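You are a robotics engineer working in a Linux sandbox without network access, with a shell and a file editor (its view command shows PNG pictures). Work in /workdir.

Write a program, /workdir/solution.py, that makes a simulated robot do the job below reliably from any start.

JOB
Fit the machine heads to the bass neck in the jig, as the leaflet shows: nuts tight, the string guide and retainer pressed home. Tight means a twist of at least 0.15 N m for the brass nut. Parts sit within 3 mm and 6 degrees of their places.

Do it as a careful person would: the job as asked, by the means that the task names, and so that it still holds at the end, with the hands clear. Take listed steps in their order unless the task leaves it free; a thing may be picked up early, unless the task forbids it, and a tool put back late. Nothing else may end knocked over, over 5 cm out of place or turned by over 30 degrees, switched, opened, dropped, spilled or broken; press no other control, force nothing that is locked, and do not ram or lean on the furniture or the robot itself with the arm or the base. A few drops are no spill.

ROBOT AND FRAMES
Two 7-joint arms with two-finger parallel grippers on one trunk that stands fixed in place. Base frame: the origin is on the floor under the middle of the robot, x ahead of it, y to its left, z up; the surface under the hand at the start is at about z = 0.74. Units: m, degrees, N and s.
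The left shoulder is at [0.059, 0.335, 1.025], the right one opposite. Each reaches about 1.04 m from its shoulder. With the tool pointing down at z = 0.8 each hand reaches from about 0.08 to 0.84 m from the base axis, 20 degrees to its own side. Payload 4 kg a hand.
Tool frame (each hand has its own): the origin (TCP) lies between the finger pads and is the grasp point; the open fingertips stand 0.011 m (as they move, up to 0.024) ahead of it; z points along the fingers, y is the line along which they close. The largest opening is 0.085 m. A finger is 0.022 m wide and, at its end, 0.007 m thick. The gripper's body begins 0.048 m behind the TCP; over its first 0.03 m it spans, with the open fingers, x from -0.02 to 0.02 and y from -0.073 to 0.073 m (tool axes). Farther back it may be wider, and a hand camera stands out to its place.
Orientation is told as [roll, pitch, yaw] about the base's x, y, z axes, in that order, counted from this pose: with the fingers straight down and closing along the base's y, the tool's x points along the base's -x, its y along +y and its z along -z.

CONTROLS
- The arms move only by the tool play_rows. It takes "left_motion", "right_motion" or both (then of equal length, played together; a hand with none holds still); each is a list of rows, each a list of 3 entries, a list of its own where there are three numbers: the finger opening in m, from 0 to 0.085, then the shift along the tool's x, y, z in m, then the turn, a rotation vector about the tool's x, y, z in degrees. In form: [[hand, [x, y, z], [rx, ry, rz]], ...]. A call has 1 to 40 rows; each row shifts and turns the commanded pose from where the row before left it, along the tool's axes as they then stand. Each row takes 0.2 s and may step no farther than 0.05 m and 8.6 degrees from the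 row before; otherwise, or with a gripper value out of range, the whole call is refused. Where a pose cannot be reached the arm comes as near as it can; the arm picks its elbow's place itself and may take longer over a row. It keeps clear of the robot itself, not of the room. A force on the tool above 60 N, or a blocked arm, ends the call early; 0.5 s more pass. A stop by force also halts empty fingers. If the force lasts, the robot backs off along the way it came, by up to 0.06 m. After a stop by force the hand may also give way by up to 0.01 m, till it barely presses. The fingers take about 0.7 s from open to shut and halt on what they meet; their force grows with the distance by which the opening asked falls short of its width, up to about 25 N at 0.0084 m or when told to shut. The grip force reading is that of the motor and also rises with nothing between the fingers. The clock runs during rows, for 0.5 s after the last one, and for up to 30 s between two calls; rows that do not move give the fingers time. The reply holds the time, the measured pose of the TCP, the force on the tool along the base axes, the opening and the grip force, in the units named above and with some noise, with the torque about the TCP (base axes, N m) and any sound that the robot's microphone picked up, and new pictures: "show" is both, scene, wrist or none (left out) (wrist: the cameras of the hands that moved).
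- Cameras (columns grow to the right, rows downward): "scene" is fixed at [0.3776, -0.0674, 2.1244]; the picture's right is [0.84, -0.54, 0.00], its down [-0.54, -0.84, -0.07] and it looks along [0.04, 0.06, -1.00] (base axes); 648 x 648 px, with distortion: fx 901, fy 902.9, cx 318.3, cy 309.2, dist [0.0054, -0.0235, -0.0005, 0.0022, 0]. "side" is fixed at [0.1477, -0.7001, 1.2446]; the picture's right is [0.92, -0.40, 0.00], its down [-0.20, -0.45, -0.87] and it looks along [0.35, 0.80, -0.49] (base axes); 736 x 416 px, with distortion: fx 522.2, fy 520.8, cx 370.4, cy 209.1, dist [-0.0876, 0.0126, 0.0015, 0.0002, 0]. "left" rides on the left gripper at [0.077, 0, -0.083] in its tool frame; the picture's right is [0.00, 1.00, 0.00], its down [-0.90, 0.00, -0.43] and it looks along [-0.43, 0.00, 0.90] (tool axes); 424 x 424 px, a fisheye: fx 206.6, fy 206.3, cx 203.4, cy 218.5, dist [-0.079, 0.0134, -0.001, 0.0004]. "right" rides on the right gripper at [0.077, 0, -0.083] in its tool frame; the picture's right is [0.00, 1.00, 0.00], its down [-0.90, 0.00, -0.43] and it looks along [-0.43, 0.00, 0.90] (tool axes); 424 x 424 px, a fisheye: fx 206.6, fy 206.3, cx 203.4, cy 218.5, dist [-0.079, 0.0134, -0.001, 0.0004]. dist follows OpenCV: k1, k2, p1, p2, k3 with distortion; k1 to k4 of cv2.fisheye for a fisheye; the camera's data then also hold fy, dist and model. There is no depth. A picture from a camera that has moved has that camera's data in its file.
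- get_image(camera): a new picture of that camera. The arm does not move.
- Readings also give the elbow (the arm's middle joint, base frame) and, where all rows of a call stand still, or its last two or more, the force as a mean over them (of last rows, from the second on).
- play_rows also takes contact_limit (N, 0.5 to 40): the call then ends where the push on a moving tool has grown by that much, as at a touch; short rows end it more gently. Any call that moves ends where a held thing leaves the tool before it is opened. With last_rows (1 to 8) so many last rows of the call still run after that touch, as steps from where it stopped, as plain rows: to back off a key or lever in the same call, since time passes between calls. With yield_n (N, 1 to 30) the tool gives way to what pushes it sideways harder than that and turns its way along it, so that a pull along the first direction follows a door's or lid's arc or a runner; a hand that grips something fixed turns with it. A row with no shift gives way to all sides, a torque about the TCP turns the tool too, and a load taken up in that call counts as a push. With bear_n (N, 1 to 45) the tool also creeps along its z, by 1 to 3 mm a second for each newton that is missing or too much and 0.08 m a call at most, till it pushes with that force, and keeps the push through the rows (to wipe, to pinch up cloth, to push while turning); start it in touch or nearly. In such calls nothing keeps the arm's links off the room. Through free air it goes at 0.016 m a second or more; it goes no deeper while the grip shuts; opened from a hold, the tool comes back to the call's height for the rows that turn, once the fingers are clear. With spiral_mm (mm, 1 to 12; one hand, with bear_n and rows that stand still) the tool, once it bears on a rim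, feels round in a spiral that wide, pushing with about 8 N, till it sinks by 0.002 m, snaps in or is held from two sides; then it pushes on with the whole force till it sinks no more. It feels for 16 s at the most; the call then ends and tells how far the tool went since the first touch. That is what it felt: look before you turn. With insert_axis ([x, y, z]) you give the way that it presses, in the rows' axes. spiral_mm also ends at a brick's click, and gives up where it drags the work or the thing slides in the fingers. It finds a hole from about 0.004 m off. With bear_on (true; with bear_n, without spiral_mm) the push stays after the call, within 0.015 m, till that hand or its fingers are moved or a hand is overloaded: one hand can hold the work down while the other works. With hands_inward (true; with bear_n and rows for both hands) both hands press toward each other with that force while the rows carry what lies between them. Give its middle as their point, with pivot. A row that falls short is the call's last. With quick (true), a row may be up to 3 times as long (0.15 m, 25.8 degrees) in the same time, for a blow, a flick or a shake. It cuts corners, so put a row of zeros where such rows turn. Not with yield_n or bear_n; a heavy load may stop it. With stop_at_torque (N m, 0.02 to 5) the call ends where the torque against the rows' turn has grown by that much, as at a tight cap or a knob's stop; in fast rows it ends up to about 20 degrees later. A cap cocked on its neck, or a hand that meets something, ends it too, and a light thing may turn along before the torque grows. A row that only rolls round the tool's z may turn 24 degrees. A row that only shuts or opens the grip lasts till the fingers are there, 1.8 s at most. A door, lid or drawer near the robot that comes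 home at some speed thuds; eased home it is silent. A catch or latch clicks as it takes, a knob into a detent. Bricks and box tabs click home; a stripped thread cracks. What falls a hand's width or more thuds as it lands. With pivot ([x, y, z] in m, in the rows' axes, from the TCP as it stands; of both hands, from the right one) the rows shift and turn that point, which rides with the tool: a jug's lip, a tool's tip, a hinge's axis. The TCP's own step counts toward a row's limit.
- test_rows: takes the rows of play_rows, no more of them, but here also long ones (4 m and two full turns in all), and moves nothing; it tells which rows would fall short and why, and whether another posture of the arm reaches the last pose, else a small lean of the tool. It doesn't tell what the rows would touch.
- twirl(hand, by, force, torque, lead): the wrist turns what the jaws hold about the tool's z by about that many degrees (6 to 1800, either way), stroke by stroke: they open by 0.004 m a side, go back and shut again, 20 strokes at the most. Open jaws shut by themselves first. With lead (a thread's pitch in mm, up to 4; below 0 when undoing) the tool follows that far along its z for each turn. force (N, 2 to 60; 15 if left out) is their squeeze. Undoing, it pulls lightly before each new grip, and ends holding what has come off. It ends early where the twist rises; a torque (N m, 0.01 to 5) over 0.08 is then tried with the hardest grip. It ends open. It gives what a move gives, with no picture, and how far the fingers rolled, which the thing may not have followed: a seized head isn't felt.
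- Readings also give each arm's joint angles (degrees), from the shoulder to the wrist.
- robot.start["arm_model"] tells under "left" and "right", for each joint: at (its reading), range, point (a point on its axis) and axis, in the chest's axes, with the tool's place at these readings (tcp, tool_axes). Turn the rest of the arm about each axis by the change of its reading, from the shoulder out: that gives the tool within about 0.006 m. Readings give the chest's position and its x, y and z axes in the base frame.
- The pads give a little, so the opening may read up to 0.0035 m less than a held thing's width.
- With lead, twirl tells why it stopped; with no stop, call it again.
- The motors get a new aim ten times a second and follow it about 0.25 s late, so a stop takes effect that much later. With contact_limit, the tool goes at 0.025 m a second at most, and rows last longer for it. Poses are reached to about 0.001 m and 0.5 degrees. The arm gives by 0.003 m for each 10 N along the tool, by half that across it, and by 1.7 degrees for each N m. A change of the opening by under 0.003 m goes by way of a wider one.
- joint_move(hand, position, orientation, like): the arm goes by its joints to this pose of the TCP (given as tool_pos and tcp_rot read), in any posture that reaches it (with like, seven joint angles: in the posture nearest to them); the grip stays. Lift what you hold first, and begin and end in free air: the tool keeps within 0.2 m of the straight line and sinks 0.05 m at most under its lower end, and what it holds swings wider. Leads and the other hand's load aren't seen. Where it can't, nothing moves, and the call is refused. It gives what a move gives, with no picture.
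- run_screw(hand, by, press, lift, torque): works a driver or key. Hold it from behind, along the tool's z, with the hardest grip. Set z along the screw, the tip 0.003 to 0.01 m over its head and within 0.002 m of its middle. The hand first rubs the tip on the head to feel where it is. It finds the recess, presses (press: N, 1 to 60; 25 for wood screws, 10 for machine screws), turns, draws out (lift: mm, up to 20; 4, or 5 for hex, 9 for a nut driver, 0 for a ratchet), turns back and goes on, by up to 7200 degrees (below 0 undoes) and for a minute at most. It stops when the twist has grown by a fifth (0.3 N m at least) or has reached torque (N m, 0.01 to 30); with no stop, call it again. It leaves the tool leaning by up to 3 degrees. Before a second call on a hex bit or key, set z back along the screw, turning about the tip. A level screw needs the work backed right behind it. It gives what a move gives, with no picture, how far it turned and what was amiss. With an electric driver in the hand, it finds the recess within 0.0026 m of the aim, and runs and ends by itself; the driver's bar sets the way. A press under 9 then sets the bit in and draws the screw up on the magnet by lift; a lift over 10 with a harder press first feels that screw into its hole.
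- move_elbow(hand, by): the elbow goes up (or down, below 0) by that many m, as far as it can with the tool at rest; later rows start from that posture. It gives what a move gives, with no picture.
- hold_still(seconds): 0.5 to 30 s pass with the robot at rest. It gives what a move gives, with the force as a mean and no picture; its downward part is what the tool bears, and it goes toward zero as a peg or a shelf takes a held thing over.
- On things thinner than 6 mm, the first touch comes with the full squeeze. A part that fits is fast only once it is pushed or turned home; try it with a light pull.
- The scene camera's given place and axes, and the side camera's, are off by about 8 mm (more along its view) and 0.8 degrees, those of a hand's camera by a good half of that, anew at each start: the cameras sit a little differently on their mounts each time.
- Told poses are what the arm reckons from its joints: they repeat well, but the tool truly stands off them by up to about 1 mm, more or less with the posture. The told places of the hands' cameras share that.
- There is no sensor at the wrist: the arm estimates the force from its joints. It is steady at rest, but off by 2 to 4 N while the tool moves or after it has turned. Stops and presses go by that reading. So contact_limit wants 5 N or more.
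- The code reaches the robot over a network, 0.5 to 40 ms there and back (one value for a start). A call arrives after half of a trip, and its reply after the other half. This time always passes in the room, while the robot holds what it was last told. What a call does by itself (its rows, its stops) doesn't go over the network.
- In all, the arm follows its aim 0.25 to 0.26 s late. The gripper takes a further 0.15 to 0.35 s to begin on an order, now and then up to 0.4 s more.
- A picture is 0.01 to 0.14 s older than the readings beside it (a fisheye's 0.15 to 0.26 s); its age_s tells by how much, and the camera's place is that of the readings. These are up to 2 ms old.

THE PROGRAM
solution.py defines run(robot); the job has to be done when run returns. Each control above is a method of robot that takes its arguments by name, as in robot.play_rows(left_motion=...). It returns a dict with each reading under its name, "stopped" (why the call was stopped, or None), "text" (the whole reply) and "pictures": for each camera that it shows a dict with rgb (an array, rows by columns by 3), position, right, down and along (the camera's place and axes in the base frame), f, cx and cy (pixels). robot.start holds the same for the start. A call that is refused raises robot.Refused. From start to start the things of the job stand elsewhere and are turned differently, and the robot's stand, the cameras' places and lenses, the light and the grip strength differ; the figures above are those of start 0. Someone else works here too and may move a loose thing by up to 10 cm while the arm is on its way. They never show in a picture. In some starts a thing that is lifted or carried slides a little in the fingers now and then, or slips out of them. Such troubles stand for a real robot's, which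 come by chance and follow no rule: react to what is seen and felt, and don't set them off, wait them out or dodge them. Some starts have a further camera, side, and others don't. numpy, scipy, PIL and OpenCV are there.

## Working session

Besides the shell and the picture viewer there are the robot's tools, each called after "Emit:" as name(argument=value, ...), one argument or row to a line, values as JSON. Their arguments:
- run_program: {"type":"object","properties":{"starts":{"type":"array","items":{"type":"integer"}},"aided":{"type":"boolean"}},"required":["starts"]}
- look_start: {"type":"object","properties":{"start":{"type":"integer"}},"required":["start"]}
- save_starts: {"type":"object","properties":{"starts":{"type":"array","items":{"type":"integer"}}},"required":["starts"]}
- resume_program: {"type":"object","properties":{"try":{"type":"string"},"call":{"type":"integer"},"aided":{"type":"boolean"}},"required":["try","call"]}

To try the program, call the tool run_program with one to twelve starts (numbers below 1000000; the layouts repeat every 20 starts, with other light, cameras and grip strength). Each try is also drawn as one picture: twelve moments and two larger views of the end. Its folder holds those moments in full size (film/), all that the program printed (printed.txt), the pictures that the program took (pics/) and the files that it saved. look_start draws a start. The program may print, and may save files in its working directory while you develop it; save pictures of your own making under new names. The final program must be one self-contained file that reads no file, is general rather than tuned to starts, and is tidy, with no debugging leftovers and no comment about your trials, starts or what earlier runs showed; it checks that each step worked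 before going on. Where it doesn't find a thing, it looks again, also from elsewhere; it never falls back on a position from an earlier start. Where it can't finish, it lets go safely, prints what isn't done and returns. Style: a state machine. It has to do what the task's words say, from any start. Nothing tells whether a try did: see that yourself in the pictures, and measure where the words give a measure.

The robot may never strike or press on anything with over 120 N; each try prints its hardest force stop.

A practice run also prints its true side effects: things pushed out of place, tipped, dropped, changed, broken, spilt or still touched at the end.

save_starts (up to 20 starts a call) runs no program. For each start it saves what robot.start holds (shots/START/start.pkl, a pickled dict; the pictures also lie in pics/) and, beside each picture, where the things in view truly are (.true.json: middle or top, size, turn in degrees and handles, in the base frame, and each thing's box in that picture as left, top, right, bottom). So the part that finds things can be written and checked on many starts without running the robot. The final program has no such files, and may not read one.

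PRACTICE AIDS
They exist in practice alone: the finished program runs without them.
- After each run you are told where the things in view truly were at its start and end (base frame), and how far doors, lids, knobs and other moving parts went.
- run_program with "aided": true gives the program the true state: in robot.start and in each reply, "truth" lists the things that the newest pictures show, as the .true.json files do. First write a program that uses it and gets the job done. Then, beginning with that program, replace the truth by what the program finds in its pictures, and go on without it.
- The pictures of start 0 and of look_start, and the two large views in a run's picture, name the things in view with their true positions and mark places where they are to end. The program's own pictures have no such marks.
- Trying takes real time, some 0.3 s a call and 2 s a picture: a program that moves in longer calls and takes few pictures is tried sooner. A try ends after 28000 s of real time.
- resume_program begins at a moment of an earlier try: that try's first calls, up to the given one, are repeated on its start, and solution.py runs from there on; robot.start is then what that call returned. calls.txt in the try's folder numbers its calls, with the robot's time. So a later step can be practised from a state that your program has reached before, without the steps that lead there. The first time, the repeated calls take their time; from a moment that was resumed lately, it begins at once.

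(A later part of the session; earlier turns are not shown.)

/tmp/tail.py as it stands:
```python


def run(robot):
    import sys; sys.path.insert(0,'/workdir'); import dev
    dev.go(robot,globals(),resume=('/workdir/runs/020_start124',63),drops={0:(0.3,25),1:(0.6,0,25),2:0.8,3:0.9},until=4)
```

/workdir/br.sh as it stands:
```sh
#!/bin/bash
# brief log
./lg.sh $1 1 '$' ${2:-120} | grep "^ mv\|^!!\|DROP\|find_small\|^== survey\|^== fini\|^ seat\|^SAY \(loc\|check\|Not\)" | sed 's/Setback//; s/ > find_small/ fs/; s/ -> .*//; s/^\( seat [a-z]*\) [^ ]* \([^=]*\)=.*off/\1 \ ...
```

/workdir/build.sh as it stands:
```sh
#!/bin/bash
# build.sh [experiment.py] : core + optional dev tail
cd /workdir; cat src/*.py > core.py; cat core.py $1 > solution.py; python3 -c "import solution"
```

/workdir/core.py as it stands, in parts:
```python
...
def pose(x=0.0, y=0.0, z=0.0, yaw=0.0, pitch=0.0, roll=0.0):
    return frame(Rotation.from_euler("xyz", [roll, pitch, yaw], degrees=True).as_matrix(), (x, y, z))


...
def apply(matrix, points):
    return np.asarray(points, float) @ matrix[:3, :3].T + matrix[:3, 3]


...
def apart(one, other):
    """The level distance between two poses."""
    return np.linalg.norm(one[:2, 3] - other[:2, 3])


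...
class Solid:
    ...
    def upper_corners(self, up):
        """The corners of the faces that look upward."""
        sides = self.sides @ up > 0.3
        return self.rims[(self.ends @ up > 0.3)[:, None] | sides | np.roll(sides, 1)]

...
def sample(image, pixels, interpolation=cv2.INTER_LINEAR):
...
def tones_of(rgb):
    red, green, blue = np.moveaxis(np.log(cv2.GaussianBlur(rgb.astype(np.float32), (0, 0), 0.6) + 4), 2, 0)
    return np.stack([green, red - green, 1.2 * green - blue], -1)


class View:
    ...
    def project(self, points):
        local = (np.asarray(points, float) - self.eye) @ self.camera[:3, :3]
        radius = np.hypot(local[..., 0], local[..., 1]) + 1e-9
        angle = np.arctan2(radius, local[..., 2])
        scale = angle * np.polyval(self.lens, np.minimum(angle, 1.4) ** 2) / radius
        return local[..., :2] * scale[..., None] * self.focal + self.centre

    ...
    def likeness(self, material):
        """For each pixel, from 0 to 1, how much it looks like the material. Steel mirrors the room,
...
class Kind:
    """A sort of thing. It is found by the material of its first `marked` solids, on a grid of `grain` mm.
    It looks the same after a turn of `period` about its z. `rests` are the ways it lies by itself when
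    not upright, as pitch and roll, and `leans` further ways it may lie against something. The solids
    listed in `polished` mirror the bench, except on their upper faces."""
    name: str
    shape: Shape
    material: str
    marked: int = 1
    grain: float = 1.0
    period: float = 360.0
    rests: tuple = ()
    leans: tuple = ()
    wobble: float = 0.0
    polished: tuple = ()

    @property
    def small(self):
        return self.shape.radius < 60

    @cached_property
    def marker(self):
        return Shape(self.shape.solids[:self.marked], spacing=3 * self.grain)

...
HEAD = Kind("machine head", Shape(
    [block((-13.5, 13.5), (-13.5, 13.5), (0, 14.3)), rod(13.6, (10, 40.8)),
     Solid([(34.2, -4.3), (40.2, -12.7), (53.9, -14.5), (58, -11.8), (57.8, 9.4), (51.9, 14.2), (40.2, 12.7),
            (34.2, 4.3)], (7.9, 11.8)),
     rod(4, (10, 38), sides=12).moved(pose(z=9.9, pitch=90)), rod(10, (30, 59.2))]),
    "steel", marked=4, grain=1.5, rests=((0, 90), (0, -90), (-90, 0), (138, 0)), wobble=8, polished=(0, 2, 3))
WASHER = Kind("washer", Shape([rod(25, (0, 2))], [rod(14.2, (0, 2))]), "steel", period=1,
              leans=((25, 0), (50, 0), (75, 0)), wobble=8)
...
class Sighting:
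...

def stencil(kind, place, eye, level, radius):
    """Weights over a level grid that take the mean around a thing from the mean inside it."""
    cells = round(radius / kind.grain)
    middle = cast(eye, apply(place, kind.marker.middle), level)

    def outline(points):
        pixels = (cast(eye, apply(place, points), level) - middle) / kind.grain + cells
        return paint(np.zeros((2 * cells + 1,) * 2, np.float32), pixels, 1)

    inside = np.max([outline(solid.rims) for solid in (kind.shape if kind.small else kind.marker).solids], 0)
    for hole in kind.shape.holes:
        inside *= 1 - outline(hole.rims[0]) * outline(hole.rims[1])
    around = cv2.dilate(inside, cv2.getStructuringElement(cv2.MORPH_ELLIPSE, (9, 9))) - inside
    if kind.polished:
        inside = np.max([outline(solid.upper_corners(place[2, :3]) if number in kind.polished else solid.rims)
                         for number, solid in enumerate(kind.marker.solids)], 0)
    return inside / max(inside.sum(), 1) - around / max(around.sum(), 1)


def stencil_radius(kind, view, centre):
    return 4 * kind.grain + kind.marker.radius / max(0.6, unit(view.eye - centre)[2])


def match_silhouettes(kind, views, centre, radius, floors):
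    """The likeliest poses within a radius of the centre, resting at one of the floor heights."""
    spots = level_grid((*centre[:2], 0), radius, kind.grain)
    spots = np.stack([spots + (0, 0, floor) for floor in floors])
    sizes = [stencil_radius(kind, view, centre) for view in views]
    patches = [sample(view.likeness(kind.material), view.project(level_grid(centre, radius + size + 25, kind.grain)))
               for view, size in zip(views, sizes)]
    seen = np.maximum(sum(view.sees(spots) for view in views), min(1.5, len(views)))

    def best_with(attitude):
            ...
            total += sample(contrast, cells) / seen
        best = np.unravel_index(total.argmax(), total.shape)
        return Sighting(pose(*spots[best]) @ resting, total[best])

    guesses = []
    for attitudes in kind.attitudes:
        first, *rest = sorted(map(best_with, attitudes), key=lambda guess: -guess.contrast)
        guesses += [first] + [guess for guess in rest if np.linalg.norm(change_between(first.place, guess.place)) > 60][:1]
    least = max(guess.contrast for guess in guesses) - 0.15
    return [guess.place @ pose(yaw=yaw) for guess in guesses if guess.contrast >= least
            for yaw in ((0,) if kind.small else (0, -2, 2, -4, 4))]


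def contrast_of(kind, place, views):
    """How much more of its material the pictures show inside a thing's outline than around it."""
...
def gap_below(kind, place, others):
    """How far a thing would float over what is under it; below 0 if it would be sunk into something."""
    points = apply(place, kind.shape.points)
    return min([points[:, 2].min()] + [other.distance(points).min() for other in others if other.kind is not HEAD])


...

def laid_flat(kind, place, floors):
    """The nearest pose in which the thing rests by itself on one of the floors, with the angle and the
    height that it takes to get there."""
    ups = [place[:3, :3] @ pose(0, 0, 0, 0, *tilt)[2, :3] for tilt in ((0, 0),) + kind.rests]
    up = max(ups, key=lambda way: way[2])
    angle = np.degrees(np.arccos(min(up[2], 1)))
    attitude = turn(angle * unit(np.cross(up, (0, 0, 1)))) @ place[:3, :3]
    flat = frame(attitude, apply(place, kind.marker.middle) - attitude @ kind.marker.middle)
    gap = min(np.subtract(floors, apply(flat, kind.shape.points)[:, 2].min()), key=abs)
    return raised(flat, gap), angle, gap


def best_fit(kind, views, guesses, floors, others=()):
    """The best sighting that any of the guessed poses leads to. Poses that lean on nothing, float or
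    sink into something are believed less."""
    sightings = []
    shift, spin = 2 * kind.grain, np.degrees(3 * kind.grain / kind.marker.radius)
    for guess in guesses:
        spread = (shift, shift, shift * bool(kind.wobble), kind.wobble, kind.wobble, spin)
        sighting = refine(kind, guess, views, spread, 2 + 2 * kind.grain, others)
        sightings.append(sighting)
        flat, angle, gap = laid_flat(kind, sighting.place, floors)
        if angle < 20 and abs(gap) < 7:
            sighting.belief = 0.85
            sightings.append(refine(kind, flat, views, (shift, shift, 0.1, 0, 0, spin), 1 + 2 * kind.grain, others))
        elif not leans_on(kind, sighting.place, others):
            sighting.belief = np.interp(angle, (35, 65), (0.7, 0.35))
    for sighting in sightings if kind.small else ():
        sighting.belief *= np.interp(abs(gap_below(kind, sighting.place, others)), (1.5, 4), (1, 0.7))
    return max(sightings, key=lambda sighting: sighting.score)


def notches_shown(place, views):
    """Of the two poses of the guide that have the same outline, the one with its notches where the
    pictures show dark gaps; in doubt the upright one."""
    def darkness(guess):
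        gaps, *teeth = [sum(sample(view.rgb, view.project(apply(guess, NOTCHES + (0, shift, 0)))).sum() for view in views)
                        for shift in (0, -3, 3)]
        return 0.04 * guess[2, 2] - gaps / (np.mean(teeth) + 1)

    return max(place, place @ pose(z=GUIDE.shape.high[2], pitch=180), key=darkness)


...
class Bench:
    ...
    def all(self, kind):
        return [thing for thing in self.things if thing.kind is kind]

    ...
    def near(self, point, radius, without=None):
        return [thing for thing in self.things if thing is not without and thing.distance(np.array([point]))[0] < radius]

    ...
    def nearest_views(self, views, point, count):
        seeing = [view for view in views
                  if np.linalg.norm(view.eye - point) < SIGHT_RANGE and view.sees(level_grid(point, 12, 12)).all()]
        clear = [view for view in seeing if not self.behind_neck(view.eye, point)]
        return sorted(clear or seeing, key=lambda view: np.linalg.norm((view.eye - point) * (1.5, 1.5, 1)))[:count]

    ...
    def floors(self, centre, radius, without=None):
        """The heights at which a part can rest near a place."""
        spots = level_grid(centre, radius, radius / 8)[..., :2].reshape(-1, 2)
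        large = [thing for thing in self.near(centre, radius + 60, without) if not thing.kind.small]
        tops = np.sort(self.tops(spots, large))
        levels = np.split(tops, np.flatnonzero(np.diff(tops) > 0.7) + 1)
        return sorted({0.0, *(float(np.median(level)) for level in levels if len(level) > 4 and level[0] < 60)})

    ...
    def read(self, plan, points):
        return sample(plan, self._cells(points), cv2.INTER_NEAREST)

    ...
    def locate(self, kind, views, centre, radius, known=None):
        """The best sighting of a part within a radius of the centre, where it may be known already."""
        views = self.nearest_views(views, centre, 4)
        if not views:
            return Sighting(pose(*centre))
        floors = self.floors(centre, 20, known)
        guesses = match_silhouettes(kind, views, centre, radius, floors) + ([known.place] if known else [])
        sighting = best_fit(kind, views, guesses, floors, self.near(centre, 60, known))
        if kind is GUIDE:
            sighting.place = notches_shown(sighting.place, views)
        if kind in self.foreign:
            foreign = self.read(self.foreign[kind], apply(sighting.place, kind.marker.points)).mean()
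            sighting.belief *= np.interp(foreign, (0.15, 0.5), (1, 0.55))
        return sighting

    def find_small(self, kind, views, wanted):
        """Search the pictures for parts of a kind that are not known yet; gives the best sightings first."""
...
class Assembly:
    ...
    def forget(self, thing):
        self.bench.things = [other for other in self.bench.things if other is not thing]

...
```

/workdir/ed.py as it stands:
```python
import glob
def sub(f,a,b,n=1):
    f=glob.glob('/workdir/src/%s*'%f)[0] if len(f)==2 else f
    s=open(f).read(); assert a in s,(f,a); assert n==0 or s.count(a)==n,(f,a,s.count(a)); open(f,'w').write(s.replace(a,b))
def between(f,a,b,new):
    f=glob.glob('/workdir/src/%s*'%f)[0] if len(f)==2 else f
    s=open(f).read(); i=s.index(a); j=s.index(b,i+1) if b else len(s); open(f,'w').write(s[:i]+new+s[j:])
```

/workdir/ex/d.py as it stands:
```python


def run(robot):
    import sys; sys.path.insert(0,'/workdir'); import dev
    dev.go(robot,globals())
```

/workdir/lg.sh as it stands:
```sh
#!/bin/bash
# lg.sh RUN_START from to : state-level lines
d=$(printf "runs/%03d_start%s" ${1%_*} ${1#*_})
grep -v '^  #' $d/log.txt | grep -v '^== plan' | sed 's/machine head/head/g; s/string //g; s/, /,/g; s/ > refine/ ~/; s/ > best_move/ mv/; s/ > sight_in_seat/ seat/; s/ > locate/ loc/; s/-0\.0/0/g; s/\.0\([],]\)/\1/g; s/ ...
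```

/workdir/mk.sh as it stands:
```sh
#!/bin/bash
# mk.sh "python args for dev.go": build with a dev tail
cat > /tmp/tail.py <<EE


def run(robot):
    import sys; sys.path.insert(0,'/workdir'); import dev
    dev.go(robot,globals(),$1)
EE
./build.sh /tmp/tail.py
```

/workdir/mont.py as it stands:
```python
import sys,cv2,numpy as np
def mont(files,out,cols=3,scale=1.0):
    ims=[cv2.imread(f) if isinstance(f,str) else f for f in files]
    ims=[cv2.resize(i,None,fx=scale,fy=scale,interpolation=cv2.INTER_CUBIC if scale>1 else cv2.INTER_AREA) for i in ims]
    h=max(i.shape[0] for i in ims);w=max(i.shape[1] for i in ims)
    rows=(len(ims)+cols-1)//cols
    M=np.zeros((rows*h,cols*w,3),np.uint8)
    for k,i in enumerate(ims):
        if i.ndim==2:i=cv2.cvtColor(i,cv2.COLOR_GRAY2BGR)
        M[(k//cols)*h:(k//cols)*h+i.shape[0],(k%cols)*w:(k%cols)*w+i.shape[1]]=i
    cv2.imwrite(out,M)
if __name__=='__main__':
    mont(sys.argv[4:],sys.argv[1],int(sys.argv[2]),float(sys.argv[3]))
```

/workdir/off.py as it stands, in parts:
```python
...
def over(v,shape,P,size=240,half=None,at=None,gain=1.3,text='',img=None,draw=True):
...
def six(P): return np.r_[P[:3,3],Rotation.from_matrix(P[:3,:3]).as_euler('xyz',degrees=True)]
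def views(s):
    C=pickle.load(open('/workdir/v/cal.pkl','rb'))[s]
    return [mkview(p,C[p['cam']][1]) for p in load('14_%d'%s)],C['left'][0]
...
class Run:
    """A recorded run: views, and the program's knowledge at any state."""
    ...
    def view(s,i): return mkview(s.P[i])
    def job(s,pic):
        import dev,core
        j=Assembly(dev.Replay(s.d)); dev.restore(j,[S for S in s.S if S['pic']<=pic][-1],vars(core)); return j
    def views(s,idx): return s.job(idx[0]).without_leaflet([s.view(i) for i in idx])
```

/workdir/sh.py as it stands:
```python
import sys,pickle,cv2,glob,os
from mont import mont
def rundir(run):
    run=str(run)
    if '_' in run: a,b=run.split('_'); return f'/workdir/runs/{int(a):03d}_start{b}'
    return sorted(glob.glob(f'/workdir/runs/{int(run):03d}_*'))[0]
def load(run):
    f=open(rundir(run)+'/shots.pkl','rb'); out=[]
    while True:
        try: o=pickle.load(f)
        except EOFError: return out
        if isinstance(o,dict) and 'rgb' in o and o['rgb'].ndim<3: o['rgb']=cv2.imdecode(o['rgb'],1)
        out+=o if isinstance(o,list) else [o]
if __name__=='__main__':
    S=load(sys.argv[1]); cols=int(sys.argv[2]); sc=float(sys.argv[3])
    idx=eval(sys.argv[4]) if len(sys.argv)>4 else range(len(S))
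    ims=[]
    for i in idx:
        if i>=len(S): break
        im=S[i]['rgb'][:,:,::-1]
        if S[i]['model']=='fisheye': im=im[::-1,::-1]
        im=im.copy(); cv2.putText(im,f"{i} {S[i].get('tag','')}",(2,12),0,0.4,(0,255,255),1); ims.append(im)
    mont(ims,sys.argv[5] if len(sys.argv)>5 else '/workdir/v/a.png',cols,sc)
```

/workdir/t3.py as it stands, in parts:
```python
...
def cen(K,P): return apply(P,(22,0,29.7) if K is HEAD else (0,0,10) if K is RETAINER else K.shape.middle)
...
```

View /workdir/v/a.png

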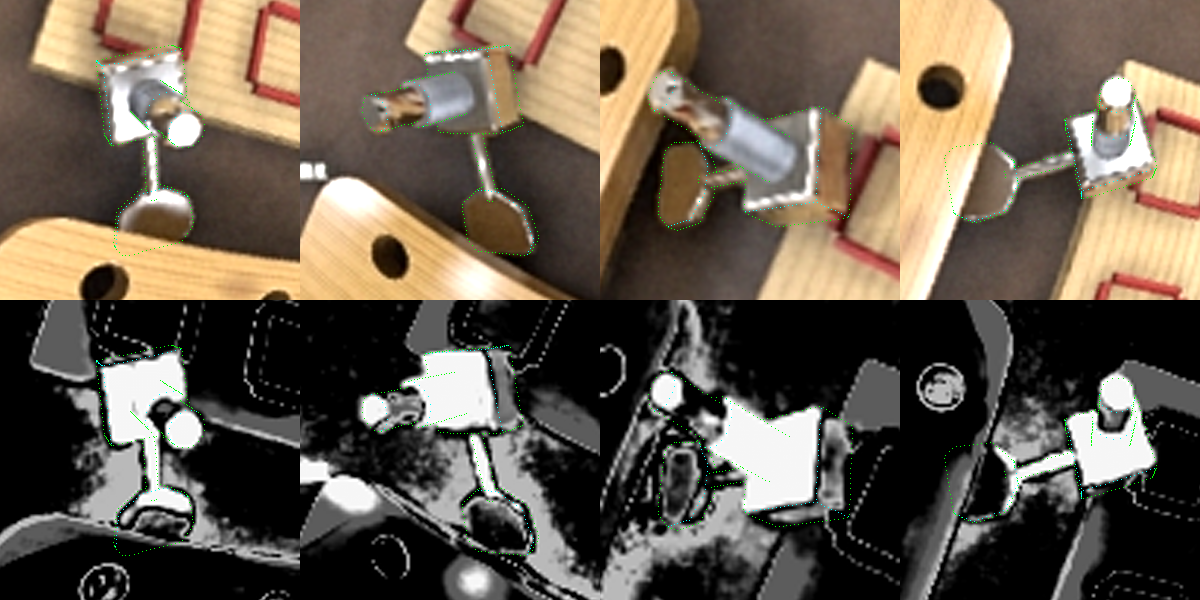

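```bash
cd /workdir && grep -l "LEFT THE TOOL" runs/*/log.txt | while read f; do echo $f; grep -B1 -A0 "LEFT THE TOOL" $f | grep -v "grip \[" | sed 's/ q\[.*\] e[0-9]*//' | cut -c1-170; done | head -70; cat carries.py
```

```text
runs/016_start101/log.txt
  #13 762s r rise [7] p[651.5,-258.0,43.6] r[0.0,0.0,-90.1] w23.0/2 F[0,0,-1] M-0.15
  #14 762s r rise [7] p[651.9,-258.4,49.9] r[0.1,0.0,-90.1] w22.1/0 F[-1,0,1] M-0.23 LEFT THE TOOL
--
  #61 840s r rise [7] p[653.0,-259.1,36.5] r[0.0,-0.1,-90.2] w19.5/0 F[-2,0,0] M-0.02 LEFT THE TOOL
--
  #97 892s r rise [7] p[653.8,-261.1,36.3] r[0.0,0.1,-90.0] w17.3/0 F[0,0,1] M-0.05 LEFT THE TOOL
--
  #107 912s r rise [7] p[655.9,-260.5,35.6] r[0.5,-0.1,-89.9] w16.0/0 F[-1,1,4] M-0.15 LEFT THE TOOL
--
SAY 8 6 0.7 (22,) floor 11 tilt 180 touch 32.9 aim 32.9 F0 -> z 34.3 F2 w23.0/3 | w23.0 dz 69 tilt 180
  #120 933s r move [18] p[653.3,-268.7,128.6] r[0.1,-0.2,-87.1] w22.1/0 F[-1,-1,0] M-0.11 LEFT THE TOOL
--
  #133 956s r rise [3] p[692.6,-319.6,65.3] r[-0.5,-0.1,-90.3] w51.5/0 F[0,1,-1] M-0.14 LEFT THE TOOL
runs/017_start101/log.txt
  #56 823s r rise [8] p[613.8,-268.2,35.6] r[-0.1,0.1,-89.7] w25.9/0 F[-1,0,-1] M-0.13 LEFT THE TOOL
--
  #81 858s r rise [8] p[613.6,-267.3,35.7] r[0.0,0.1,-90.3] w24.3/0 F[0,0,-1] M-0.21 LEFT THE TOOL
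--
  #202 1024s r rise [8] p[618.5,-267.6,35.5] r[0.1,0.0,-90.2] w20.8/0 F[0,0,0] M-0.08 LEFT THE TOOL
--
  #227 1059s r rise [8] p[619.1,-267.9,35.7] r[0.0,0.0,-90.2] w23.7/0 F[-1,0,0] M-0.11 LEFT THE TOOL
--
  #284 1137s r rise [8] p[619.5,-268.3,35.2] r[0.2,0.0,-89.8] w22.7/0 F[1,0,0] M-0.14 LEFT THE TOOL
--
  #309 1177s r rise [8] p[618.7,-269.4,35.7] r[0.0,-0.1,-89.9] w22.1/0 F[0,0,0] M-0.01 LEFT THE TOOL
--
  #334 1210s r rise [8] p[617.5,-268.9,35.7] r[-0.1,0.1,-90.3] w20.5/0 F[0,1,1] M-0.02 LEFT THE TOOL
runs/019_start103/log.txt
== fit head1 head #108 pic39 188s cpu30
  #109 191s l fit/carry/move [40] p[476.4,185.3,112.4] r[-0.4,-0.2,166.1] w18.8/0 F[1,0,-1] M0.07 LEFT THE TOOL
--
== fit head3 head #190 pic60 323s cpu41
  #191 326s l fit/carry/move [27] p[372.1,261.4,111.7] r[0.2,-0.2,68.9] w22.0/0 F[-1,-1,0] M-0.18 LEFT THE TOOL
runs/019_start108/log.txt
== fit head1 head #111 pic39 193s cpu28
  #112 197s l fit/carry/move [18] p[510.1,114.1,86.3] r[-0.2,0.1,179.9] w18.5/0 F[0,1,-4] M0.01 LEFT THE TOOL
runs/020_start116/log.txt
== fit head3 head #165 pic51 277s cpu41
  #166 279s l fit/carry/move [24] p[341.5,381.0,111.5] r[0.0,-0.2,60.2] w18.8/0 F[0,0,-1] M-0.12 LEFT THE TOOL
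--
  #222 374s l pick/move [8] p[477.9,296.4,48.2] r[0.0,-0.2,179.6] w18.8/0 F[-1,-1,2] M-0.15 LEFT THE TOOL
runs/021_start124/log.txt
  #180 856s l pick/feel_to [10, 6.0] p[615.9,160.0,25.6] r[0.1,-24.9,-136.8] w35.2/1 F[2,1,4] M-0.16
--
  #371 1144s l pick/feel_to [10, 6.0] p[612.0,162.7,25.5] r[0.1,-24.8,-104.6] w35.6/0 F[-1,2,4] M0.11
--
  #492 1329s r pick/feel_to [10, 6.0] p[420.7,37.6,68.0] r[0.0,-25.3,107.4] w35.6/0 F[0,0,3] M0.16
--
  #519 1379s r pick/feel_to [10, 6.0] p[423.4,41.4,68.1] r[0.1,-24.9,-59.7] w35.6/0 F[0,0,2] M0.13
runs/023_start124/log.txt
  #23 629s l ease_off [1] p[479.0,263.7,25.5] r[0.1,30.0,89.9] w35.2/0 F[0,0,1] M0.04
--
--
  #62 673s l ease_off [1] p[479.1,262.7,26.4] r[0.0,30.0,90.0] w35.6/0 F[0,0,0] M0.01
--
  #94 710s l move [6] p[487.0,260.7,31.8] r[0.0,30.2,90.2] w19.2/0 F[0,1,2] M0.06 LEFT THE TOOL
--
  #143 768s l ease_off [1] p[480.1,269.3,25.1] r[0.0,45.0,90.0] w35.2/0 F[1,0,-2] M-0.09
--
--
  #181 812s l ease_off [1] p[479.6,275.1,21.5] r[0.0,58.1,89.9] w34.8/0 F[-1,-1,0] M0.14
--
--
  #255 900s l ease_off [1] p[483.9,262.6,26.6] r[0.0,29.7,89.9] w35.2/0 F[0,-1,1] M-0.14
--
--
--
--
  #328 984s l move [6] p[476.4,262.5,27.9] r[0.0,30.0,89.8] w19.2/0 F[0,0,-2] M-0.1 LEFT THE TOOL
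import sys,re,glob
for pat in sys.argv[1:]:
  for d in sorted(glob.glob('runs/%03d_*'%int(pat))):
    o=[];st=None
    for l in open(d+'/log.txt'):
        if l.startswith('=='):
            w=l.split(); st=w[1]
            if st in('fit','set_aside'): o.append(w[3][:2]+('' if st=='fit' else '~')); first=True
        elif st=='fit' and l.startswith(' > refine') and first:
            c=eval(l.split(' d')[-1]); first=False
            if abs(c[2])>1.2 or max(map(abs,c[3:5]))>2.5: o[-1]+='(%.1f,%.0f°)'%(c[2],(c[3]**2+c[4]**2)**.5)
        elif l.startswith('!!') and st in('fit','set_aside','pick') and ('left the tool' in l or 'not in the fingers' in l):
            if st=='pick': o.append('pickX')
            else: o[-1]+='DROP'
    print(d[5:].replace('start',''),*o)
```

```bash
cd /workdir && cat > /tmp/s.py <<'EOF'
from off import *
import core
from t3 import cen
R=Run('29_124'); j=R.job(65); j.forget(j.part); V=R.views([65,66,67,68])
T=np.array([353,51,34.])
def show(f): return '%s %.2f=%.2f*%.2f*%.2f e%.1f'%(six(f.place).round(),f.score,f.contrast,f.match,f.belief,np.linalg.norm(cen(HEAD,f.place)-T))
P=pose(381,61,13,-150,18,10); O=j.bench.near(P[:3,3],60)
HEAD.leans=((22,0),(-25,0),(0,28),(0,-28),(0,58),(0,-58),(-58,0))
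for v in V:
    t=tones_of(v.rgb)-v.bench_tone
    print(v.bench_tone,[sample(t,v.project(np.array([p])))[0].round(2).tolist() for p in ((360,72,0),(368,25,0),(330,110,0),apply(P,(45,0,12)))])
src=open('core.py').read(); i=src.index('def stencil('); s=src[i:src.index('def stencil_radius')]
for w in (1,0.4,0.2):
    exec(s.replace("np.max([outline(solid.upper","np.max([(%f if number==2 else 1)*outline(solid.upper"%w),vars(core))
    g=match_silhouettes(HEAD,V,np.array([366,57,10.]),30,[0,12]); f=best_fit(HEAD,V,g,[0,12],O)
    t=time.time(); f2=best_fit(HEAD,V,[f.place@pose(yaw=y) for y in range(0,360,15)],[0,12],O)
    print(w,round(contrast_of(HEAD,P,V),2),len(g),show(f),show(f2),time.time()-t)
EOF
python3 - < /tmp/s.py
```

```text
[4.43 0.18 1.01] [[-0.5600000023841858, -0.019999999552965164, -0.15000000596046448], [-0.3400000035762787, -0.029999999329447746, -0.05000000074505806], [-0.23000000417232513, 0.0, -0.03999999910593033], [-0.41999998688697815, 0.14000000059604645, 0.36000001430511475]]
[4.27 0.19 1.  ] [[-0.03999999910593033, -0.05999999865889549, -0.0], [-0.20999999344348907, -0.05000000074505806, -0.09000000357627869], [-0.029999999329447746, -0.03999999910593033, -0.05999999865889549], [-0.23999999463558197, 0.1599999964237213, 0.41999998688697815]]
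[4.34 0.18 1.  ] [[0.3499999940395355, -0.15000000596046448, -0.0], [-0.12999999523162842, -0.07000000029802322, -0.10000000149011612], [-0.17000000178813934, 0.0, -0.019999999552965164], [-0.15000000596046448, 0.15000000596046448, 0.4399999976158142]]
[4.36 0.19 1.01] [[-0.27000001072883606, -0.05999999865889549, -0.11999999731779099], [-0.20999999344348907, -0.009999999776482582, -0.07999999821186066], [-0.05999999865889549, -0.029999999329447746, -0.05000000074505806], [-0.11999999731779099, 0.0, 0.07999999821186066]]
1 0.33 24 [ 379.   63.   12.    1.   18. -170.] 0.11=0.34*0.40*0.85 e8.2 [ 381.   61.   12.   11.   17. -150.] 0.18=0.35*0.52*1.00 e1.3 2.6344826221466064
0.4 0.4 24 [ 379.   63.   12.    1.   18. -170.] 0.14=0.41*0.40*0.85 e8.2 [ 381.   61.   12.   11.   17. -150.] 0.22=0.43*0.52*1.00 e1.3 2.5117404460906982
0.2 0.43 24 [ 379.   63.   12.    1.   18. -170.] 0.15=0.44*0.40*0.85 e8.2 [ 381.   61.   12.   11.   17. -150.] 0.24=0.47*0.52*1.00 e1.3 2.5385971069335938
```

```bash
cd /workdir && cat > /tmp/e.py <<'EOF'
from ed import *
sub('25','''    not upright, as pitch and roll, and `leans` further ways it may lie against something. The solids
    listed in `polished` mirror the bench, except on their upper faces."""''','''    not upright, as pitch and roll, and `leans` further ways it may lie against something. `polished` lists
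    the solids whose sides mirror the bench, each with how far its upper faces can be trusted not to."""''')
sub('25','    polished: tuple = ()','    polished: dict = None')
sub('25','''    "steel", marked=4, grain=1.5, rests=((0, 90), (0, -90), (-90, 0), (138, 0)), wobble=8, polished=(0, 2, 3))''',
'''    "steel", marked=4, grain=1.5, rests=((0, 90), (0, -90), (-90, 0), (0, 102), (0, -102), (-102, 0), (138, 0)),
    leans=((22, 0), (-25, 0), (0, 28), (0, -28), (0, 58), (0, -58), (-58, 0)), wobble=8, polished={0: 1, 2: 0.3, 3: 1})''')
sub('35','''        inside = np.max([outline(solid.upper_corners(place[2, :3]) if number in kind.polished else solid.rims)
                         for number, solid in enumerate(kind.marker.solids)], 0)''','''        inside = np.max([kind.polished[number] * outline(solid.upper_corners(place[2, :3]))
                         if number in kind.polished else outline(solid.rims)
                         for number, solid in enumerate(kind.marker.solids)], 0)''')
sub('40','''        floors = self.floors(centre, 20, known)
        guesses = match_silhouettes(kind, views, centre, radius, floors) + ([known.place] if known else [])
        sighting = best_fit(kind, views, guesses, floors, self.near(centre, 60, known))
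''','''        floors, others = self.floors(centre, 20, known), self.near(centre, 60, known)
        guesses = match_silhouettes(kind, views, centre, radius, floors) + ([known.place] if known else [])
        sighting = best_fit(kind, views, guesses, floors, others)
        if kind is HEAD and sighting.contrast > 0.33 and sighting.score < 0.3:
            guesses = [sighting.place @ pose(yaw=yaw) for yaw in range(0, 360, 15)]
            sighting = best_fit(kind, views, guesses, floors, others)
''')
EOF
python3 - < /tmp/e.py; ./build.sh ex/d.py; (time python3 rt.py head 29_124 > /tmp/a.txt 2>&1 &  time python3 rt.py head 20_116 19_103 19_108 > /tmp/b.txt 2>&1; wait) 2>&1 | grep real; cat /tmp/a.txt /tmp/b.txt
```

```text
Still running in the background as job /tmp/bash_jobs.1000/26ae77743067 (pid 8216).
```

```bash
cat /tmp/bash_jobs.1000/26ae77743067/stdout
```

```text
real	6m9.874s
real	13m35.628s
29_124: loc0 0.41 | pic2 0.42 | sea3 0.43 0.21(e218 t102/0) | loc7 0.40 | pic11 0.38 | che13 0.40 | loc15 0.35 | pic17 0.41 | sea18 0.38 0.18(e242 t62/102) | loc22 0.37 | pic26 0.36 | sea27 0.39 0.21(e180 t50/0) | loc31 0.40 | pic35 0.00 | loc36 0.34 | pic40 0.31(e5 t90/102) | sea41 0.41 0.18(e182 t51/0) | loc45 0.39 | pic49 0.44 | che51 0.36 | loc62 0.42 | pic64 0.34 | sea65 0.23 | sur69 0.48 0.14(e21 t58/21) | loc84 0.39 | pic86 0.36 | che88 0.35 | sur90 | sur105 | sur120 0.18(e141 t102/0) | 
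20_116: sur15 0.54 0.48 0.44 0.43 | loc30 0.43 | pic32 0.39 | che34 0.40 | loc36 0.44 | pic38 0.45 | che40 0.39 | loc42 0.44 | pic44 0.31 | che46 0.41 | loc48 0.44 | pic50 0.40 | sea51 0.40 | loc55 0.37 | pic59 0.32 | sea60 0.44 | loc64 0.43 | pic68 0.43 | sea69 0.45 | loc73 0.42 | pic77 0.40 | che79 0.36 | sur81 | 
19_103: sur15 0.49 0.49 0.46 0.45 | loc30 0.41 | pic32 0.42 | che34 0.40 | loc36 0.40 | pic38 0.49 | sea39 0.45 0.14(e100 t90/0) | loc43 0.45 | pic47 0.44 | che49 0.35 | loc51 0.42 | pic53 0.49 | che55 0.39 | loc57 0.37 | pic59 0.32 | sea60 0.30 | sur64 0.30 | sur79 0.31 | sur94 0.33 | loc109 0.27 | sea111 0.31 | sur115 0.31 | 
19_108: sur15 0.49 0.46 0.45 0.43 | loc30 0.43 | pic32 0.36 | che34 0.38 | loc36 0.34 | pic38 0.48 | che39 -0.00(e65 t0/0) | sea41 0.37 | sur45 0.42 0.40 0.38 | loc60 0.38 | pic62 0.33 | che64 0.34 | loc66 0.41 | pic68 0.45 | che70 0.38 | loc72 0.38 | pic76 0.27(e3 t94/90) | loc77 0.36(e3 t93/90) | pic81 0.00(e4 t101/90) | loc82 0.33(e2 t92/90) | sea86 0.36(e3 t93/90) | loc90 0.40 | loc99 0.34 | loc108 0.35 | loc117 0.37 | loc119 0.36 | loc121 0.35 | loc123 0.35 | loc125 0.37 | loc127 0.34 | loc129 0.36 | loc131 0.37 | loc133 0.36 | 
```

```bash
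cd /workdir && cat > /tmp/s.py <<'EOF'
from off import *
from t3 import cen
import sys
R=Run('29_124'); ims=[]
for idx in eval(sys.argv[1]):
    j=R.job(idx[0]); [j.forget(t) for t in [j.part]]; V=R.views(idx); t=time.time()
    F=j.bench.find_small(HEAD,V,2); f=F[-1]; c=apply(f.place,HEAD.marker.middle)
    print(idx[0],six(f.place).round(),'%.2f=%.2f*%.2f*%.2f'%(f.score,f.contrast,f.match,f.belief),HEAD in j.bench.foreign,'%.0fs'%(time.time()-t),len(j.bench.nearest_views(V,c,4)))
    ims.append(over(j.bench.nearest_views(V,c,4)[0],HEAD.shape,f.place,size=300,text=idx[0]))
cv2.imwrite(sys.argv[2],np.hstack(ims))
EOF
cp /tmp/s.py _s.py; (python3 _s.py "[range(3,7),range(27,31),range(41,45)]" v/b1.png & python3 _s.py "[range(120,135)]" v/b2.png; wait); python3 -c "
import cv2,numpy as np; cv2.imwrite('v/a.png',np.hstack([cv2.imread('v/b1.png'),cv2.imread('v/b2.png')]))"
```

```text
120 [ 353. -146.   64. -102.   -0.   90.] 0.18=0.32*0.54*1.00 False 56s 2
3 [ 271.    8.   17. -102.   -0.   56.] 0.21=0.41*0.73*0.70 False 37s 1
27 [305. 139.  10.  13. -49.  18.] 0.21=0.41*0.59*0.88 False 26s 1
41 [305. 139.  10.  15. -49.  15.] 0.18=0.37*0.58*0.83 False 39s 1
```

View /workdir/v/a.png

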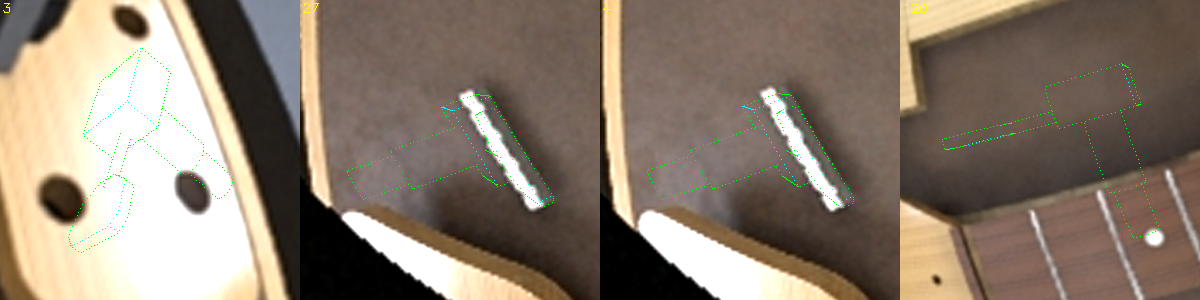

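```bash
cd /workdir && cat > _s.py <<'EOF'
from off import *
from t3 import cen
import sys
R=Run('29_124'); ims=[]
T=np.array([353,51,34.]); TH=np.array([(0,0,z) for z in range(18,39,4)])
def th(P,V): return [round(float(sample(v.likeness('steel'),v.project(apply(P,TH))).mean()),2) for v in V]
def show(f): return '%s %.2f=%.2f*%.2f*%.2f e%.1f'%(six(f.place).round(),f.score,f.contrast,f.match,f.belief,np.linalg.norm(cen(HEAD,f.place)-T))
P=pose(381,61,13,-150,18,10)
for idx in [range(69,84),range(90,105),range(105,120),range(120,135)]:
    j=R.job(idx[0]); V=R.views(idx); c=apply(P,HEAD.marker.middle); W=j.bench.nearest_views(V,c,4); O=j.bench.near(c,60)
    f=best_fit(HEAD,W,[P],[0,12],O); print(idx[0],len(W),show(f),th(f.place,W),[round(contrast_of(HEAD,f.place,[v]),2) for v in W])
    loc=j.bench.locate
    def L(k,v,c,*a):
        if np.linalg.norm(c-T)>60: return Sighting(pose(*c))
        f=loc(k,v,c,*a); print('   ',c.round(),show(f),th(f.place,W)); return f
    j.bench.locate=L; j.bench.find_small(HEAD,V,1)
    ims.append(np.vstack([over(W[0],HEAD.shape,f.place,size=250),over(W[0],HEAD.shape,f.place,size=250,img=np.dstack([W[0].likeness('steel')*190]*3))]))
cv2.imwrite('v/a.png',np.hstack(ims))
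EOF
python3 _s.py
```

```text
69 4 [ 381.   60.   13.   11.   17. -150.] 0.25=0.48*0.51*1.00 e1.0 [0.69, 0.69, 0.87, 1.0] [0.44, 0.5, 0.45, 0.52]
    [363.  54.  10.] [378.  64.  14.   3. -58.  10.] 0.14=0.40*0.35*1.00 e20.8 [0.46, 0.74, 0.63, 0.67]
90 4 [ 381.   61.   13.   10.   18. -149.] 0.19=0.35*0.53*1.00 e0.9 [1.0, 0.8, 0.84, 1.0] [0.39, 0.37, 0.44, 0.22]
105 4 [ 380.   62.   12.    9.   18. -149.] 0.15=0.34*0.51*0.85 e1.2 [0.58, 0.82, 0.88, 0.83] [0.33, 0.4, 0.27, 0.36]
120 4 [ 381.   62.   13.   10.   17. -148.] 0.19=0.43*0.52*0.85 e0.9 [0.64, 0.82, 0.74, 0.97] [0.41, 0.45, 0.34, 0.52]
    [363.  54.  10.] [ 384.   70.   17. -180.  -78. -136.] 0.13=0.49*0.38*0.70 e8.4 [0.3, 0.76, 0.93, 0.42]
```

```bash
cd /workdir && cat > /tmp/e.py <<'EOF'
from ed import *
sub('35','''    least = max(guess.contrast for guess in guesses) - 0.15
    return [guess.place @ pose(yaw=yaw) for guess in guesses if guess.contrast >= least
''','''    guesses.sort(key=lambda guess: -guess.contrast)
    return [guess.place @ pose(yaw=yaw) for guess in guesses if guess.contrast >= guesses[0].contrast - 0.15
''')
sub('35','resting at one of the floor heights."""','resting at one of the floor heights; best first."""')
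sub('40','''        if kind is HEAD and sighting.contrast > 0.33 and sighting.score < 0.3:
            guesses = [sighting.place @ pose(yaw=yaw) for yaw in range(0, 360, 15)]
            sighting = best_fit(kind, views, guesses, floors, others)
''','''        if kind is HEAD and sighting.contrast > 0.33 and sighting.score < 0.3:
            guesses = [place @ pose(yaw=yaw) for place in (sighting.place, guesses[0]) for yaw in range(0, 360, 18)]
            sighting = best_fit(kind, views, guesses, floors, others)
        if len(views) == 1:
            sighting.belief *= 0.8
''')
sub('35','''    for sighting in sightings if kind.small else ():
        sighting.belief *= np.interp(abs(gap_below(kind, sighting.place, others)), (1.5, 4), (1, 0.7))
''','''    for sighting in sightings if kind.small else ():
        sighting.belief *= np.interp(abs(gap_below(kind, sighting.place, others)), (1.5, 4), (1, 0.7))
        if kind is HEAD:
            sighting.belief *= np.interp(thread_shown(sighting.place, views), (0.35, 0.7), (0.5, 1))
''')
sub('35','''def laid_flat(''','''def thread_shown(place, views):
    """How much the pictures show steel where a machine head has its thread, which mirrors nothing."""
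    return np.mean([sample(view.likeness("steel"), view.project(apply(place, THREAD))) for view in views] or 0)


def laid_flat(''')
sub('25','''WASHER = Kind(''','''THREAD = np.array([(0, 0, z) for z in range(18, 39, 4)])
WASHER = Kind(''')
EOF
python3 - < /tmp/e.py; ./build.sh ex/d.py; python3 _s.py; ./mk.sh "resume=('/workdir/runs/020_start124',63),drops={0:0.55,1:0.72,2:0.8,3:0.78},until=4"
```

```text
69 4 [ 381.   60.   13.   11.   17. -150.] 0.25=0.48*0.51*1.00 e1.0 [0.69, 0.69, 0.87, 1.0] [0.44, 0.5, 0.45, 0.52]
    [363.  54.  10.] [ 386.   69.   17.  180.  -78. -149.] 0.14=0.52*0.39*0.70 e5.0 [0.98, 0.8, 1.0, 0.68]
90 4 [ 381.   61.   13.   10.   18. -149.] 0.19=0.35*0.53*1.00 e0.9 [1.0, 0.8, 0.84, 1.0] [0.39, 0.37, 0.44, 0.22]
105 4 [ 380.   62.   12.    9.   18. -149.] 0.15=0.34*0.51*0.85 e1.2 [0.58, 0.82, 0.88, 0.83] [0.33, 0.4, 0.27, 0.36]
120 4 [ 381.   62.   13.   10.   17. -148.] 0.19=0.43*0.52*0.85 e0.9 [0.64, 0.82, 0.74, 0.97] [0.41, 0.45, 0.34, 0.52]
    [363.  54.  10.] [ 384.   70.   17. -180.  -78. -136.] 0.13=0.49*0.38*0.70 e8.4 [0.3, 0.76, 0.93, 0.42]
```

```bash
cd /workdir && cat > /tmp/e.py <<'EOF'
from ed import *
sub('40','''            guesses = [place @ pose(yaw=yaw) for place in (sighting.place, guesses[0]) for yaw in range(0, 360, 18)]
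            sighting = best_fit(kind, views, guesses, floors, others)
''','''            sighting = best_fit(kind, views, turned_about_posts([sighting.place] + guesses), floors, others)
''')
sub('35','''def notches_shown(''','''def turned_about_posts(guesses):
    """Poses of a machine head with its key all round, for the first few guesses whose posts point apart."""
    distinct = []
    for guess in guesses:
        if all(guess[:3, 2] @ other[:3, 2] < 0.8 for other in distinct):
            distinct.append(guess)
    return [guess @ pose(yaw=yaw) for guess in distinct[:4] for yaw in range(0, 360, 20)]


def notches_shown(''')
EOF
python3 - < /tmp/e.py; ./build.sh ex/d.py; time python3 _s.py; ./mk.sh "resume=('/workdir/runs/020_start124',63),drops={0:0.55,1:0.72,2:0.8,3:0.78},until=4"
```

```text
69 4 [ 381.   60.   13.   11.   17. -150.] 0.25=0.48*0.51*1.00 e1.0 [0.69, 0.69, 0.87, 1.0] [0.44, 0.5, 0.45, 0.52]
    [363.  54.  10.] [386.  69.  18. 174.  81.  35.] 0.14=0.52*0.39*0.70 e44.4 [0.56, 0.98, 0.85, 0.5]
90 4 [ 381.   61.   13.   10.   18. -149.] 0.19=0.35*0.53*1.00 e0.9 [1.0, 0.8, 0.84, 1.0] [0.39, 0.37, 0.44, 0.22]
105 4 [ 380.   62.   12.    9.   18. -149.] 0.15=0.34*0.51*0.85 e1.2 [0.58, 0.82, 0.88, 0.83] [0.33, 0.4, 0.27, 0.36]
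120 4 [ 381.   62.   13.   10.   17. -148.] 0.19=0.43*0.52*0.85 e0.9 [0.64, 0.82, 0.74, 0.97] [0.41, 0.45, 0.34, 0.52]
    [363.  54.  10.] [ 384.   70.   17. -180.  -78. -136.] 0.13=0.49*0.38*0.70 e8.4 [0.3, 0.76, 0.93, 0.42]
real	0m31.778s
user	0m31.252s
sys	0m0.345s
```

Emit:
resume_program(
  try="020_start124",
  call=63,
  aided=true,
)

```text
start 124: the program ran to its end; ended at 1074 s after 476 calls; force stops 0; side effects: none; picture: runs/030_start124/film.png
truly, at the start (base frame, m): machine head middle [0.626, 0.258, 0.77], turned -8.0 degrees; machine head middle [0.366, 0.298, 0.77], turned 24.0 degrees; machine head middle [0.397, 0.21, 0.77], turned 94.0 degrees; machine head middle [0.502, 0.153, 0.77], turned -38.0 degrees; bass neck middle [0.292, -0.154, 0.774], turned -90.0 degrees; washer middle [0.558, -0.134, 0.758], turned -93.0 degrees; washer middle [0.555, -0.188, 0.758], turned -93.0 degrees; washer middle [0.552, -0.242, 0.758], turned -93.0 degrees; washer middle [0.549, -0.296, 0.758], turned -93.0 degrees; brass nut middle [0.52, -0.08, 0.744], turned 104.0 degrees; brass nut middle [0.227, -0.095, 0.744], turned -142.0 degrees; brass nut middle [0.372, 0.038, 0.75], turned 164.0 degrees; brass nut middle [0.464, -0.153, 0.751], turned -136.0 degrees; white string guide middle [0.304, 0.132, 0.745], turned 33.0 degrees; black string retainer middle [0.439, -0.397, 0.75], turned 145.0 degrees; green parts board middle [0.531, -0.253, 0.748], turned -93.0 degrees
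truly, at the end (base frame, m): machine head middle [0.389, 0.065, 0.782], turned -90.0 degrees; machine head middle [0.389, 0.002, 0.782], turned -90.0 degrees; machine head middle [0.481, 0.065, 0.782], turned 90.0 degrees; machine head middle [0.481, 0.001, 0.782], turned 90.0 degrees; bass neck middle [0.292, -0.154, 0.774], turned -90.0 degrees; washer middle [0.558, -0.134, 0.758], turned -93.0 degrees; washer middle [0.555, -0.188, 0.758], turned -93.0 degrees; washer middle [0.552, -0.242, 0.758], turned -93.0 degrees; washer middle [0.549, -0.296, 0.758], turned -93.0 degrees; brass nut middle [0.52, -0.08, 0.744], turned 104.0 degrees; brass nut middle [0.227, -0.095, 0.744], turned -142.0 degrees; brass nut middle [0.408, 0.179, 0.744], turned -120.0 degrees; brass nut middle [0.464, -0.153, 0.751], turned -136.0 degrees; white string guide middle [0.304, 0.132, 0.745], turned 33.0 degrees; black string retainer middle [0.439, -0.397, 0.75], turned 145.0 degrees; black power plug middle [0.412, 0.526, 0.746], turned -90.0 degrees
done 4 of 15; setbacks 6
```

```bash
cd /workdir && ./br.sh 30_124 150
```

```text
 mv right cost 0.8/1.1 w28/44 [515.6,169.8,30.1,-128.2,0]
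SAY TEST DROP
!! fit ('the head is not in the fingers')
 fs head [575.9,59.8,47.6,57.6,138] 0.25=0.66*0.47 err[-0.2,0.8,-0.2] t139
 mv NONE
!! plan ('there is no room to take hold of the head')
SAY locate: the head is not where it was seen
 fs head [573.6,55.2,13.5,-116.8,90] 0.15=0.54*0.27 err[9,19.7,24.5] t139
== survey head0 head #47 pic17 222s
 fs head [576.2,58.7,47.6,60.1,138] 0.31=0.61*0.51 err[0,-0.2,-0.2] t139
 mv left cost 1.4/7.2 w28/44 [583.7,69.4,57.5,58.3,18]
 fs head [523.9,84.4,17.2,85.3,102] 0.28=0.57*0.50 err[-0.8,-0.1,-0.5] t102
 mv left cost 3.2/7.6 w28/44 [522.9,60.8,29.1,87.6,42]
 fs head [525.7,162.5,0,90.3,0] 0.34=0.67*0.57 err[-0.4,-0.5,-0.3] t0
 mv left cost 0.3/0.5 w28/44 [526.3,162.5,30,90.6,0]
 seat head 0.37 [0.2,0.1,0,0,0,-0.1]
 mv left cost 0.1/0.1 w28/44 [375.4,208.8,30.1,3.7,0]
SAY TEST DROP
!! fit ('the head is not in the fingers')
 fs head [400.9,203.5,17.2,-37.1,102] 0.30=0.54*0.56 err[0,-1.2,-0.5] t102
 mv right cost 4.5/9.8 w28/44 [382.2,218.1,29.1,-36.3,42]
 fs head [493.5,232.1,0,-89.5,0] 0.38=0.68*0.58 err[-0.3,0.1,-0.3] t0
 mv left cost 0.1/0.4 w28/44 [493.7,232.1,30,89.9,0]
 seat head 0.34 [0.2,-0.1,0,0,0,0]
 mv left cost 4.1/6.3 w21/34 [363.4,40.3,32.3,15,16]
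 fs nut [407.9,178.7,0,60.4,0] 0.60=0.70*0.85 err[-0.1,-0.3,0] t0
 mv left cost 0.1/0.4 w28/44 [356,317.2,30.1,115.2,0]
SAY TEST DROP
!! fit ('the head is not in the fingers')
 fs head [411.1,42.4,26.2,178.3,90] 0.35=0.63*0.56 err[-0.8,-1.7,1.2] t94
 mv right cost 9.6/15.8 w14/22 [410,0.7,43.3,87.8,45]
 fs head [494.2,192.9,0,-1.6,0] 0.35=0.70*0.54 err[0.2,0.3,-0.3] t0
 mv left cost 0.1/0.5 w28/44 [494.1,192.5,30.1,178.9,0]
 seat head 0.43 [-1.1,0.7,0,0,0,0.4]
 mv left cost 0.2/0.3 w28/44 [629.8,279.2,30.1,80.8,0]
!! pick ('the hand met something over the head')
 mv left cost 0.2/0.3 w28/44 [630.1,278.9,30.1,-99.2,0]
SAY TEST DROP
!! fit ('the head is not in the fingers')
 fs head [483.6,159.5,17.2,-68.2,102] 0.43=0.76*0.57 err[-0.3,-1.1,0] t102
 mv left cost 6.8/12.3 w14/30 [523.7,176.3,26,-158.9,42]
 fs head [559.7,210.8,0,178.7,0] 0.39=0.73*0.57 err[-0.3,-0.7,-0.3] t0
 mv left cost 0.0/0.1 w28/44 [559.7,210.6,30.1,178.6,0]
 seat head 0.35 [0.2,-1,0,0,0,-0.4]
== finish neck4 head #475 pic138 1069s
SAY Not done: neck,washer,washer,washer,washer,nut,nut,nut,nut,guide,retainer.
```

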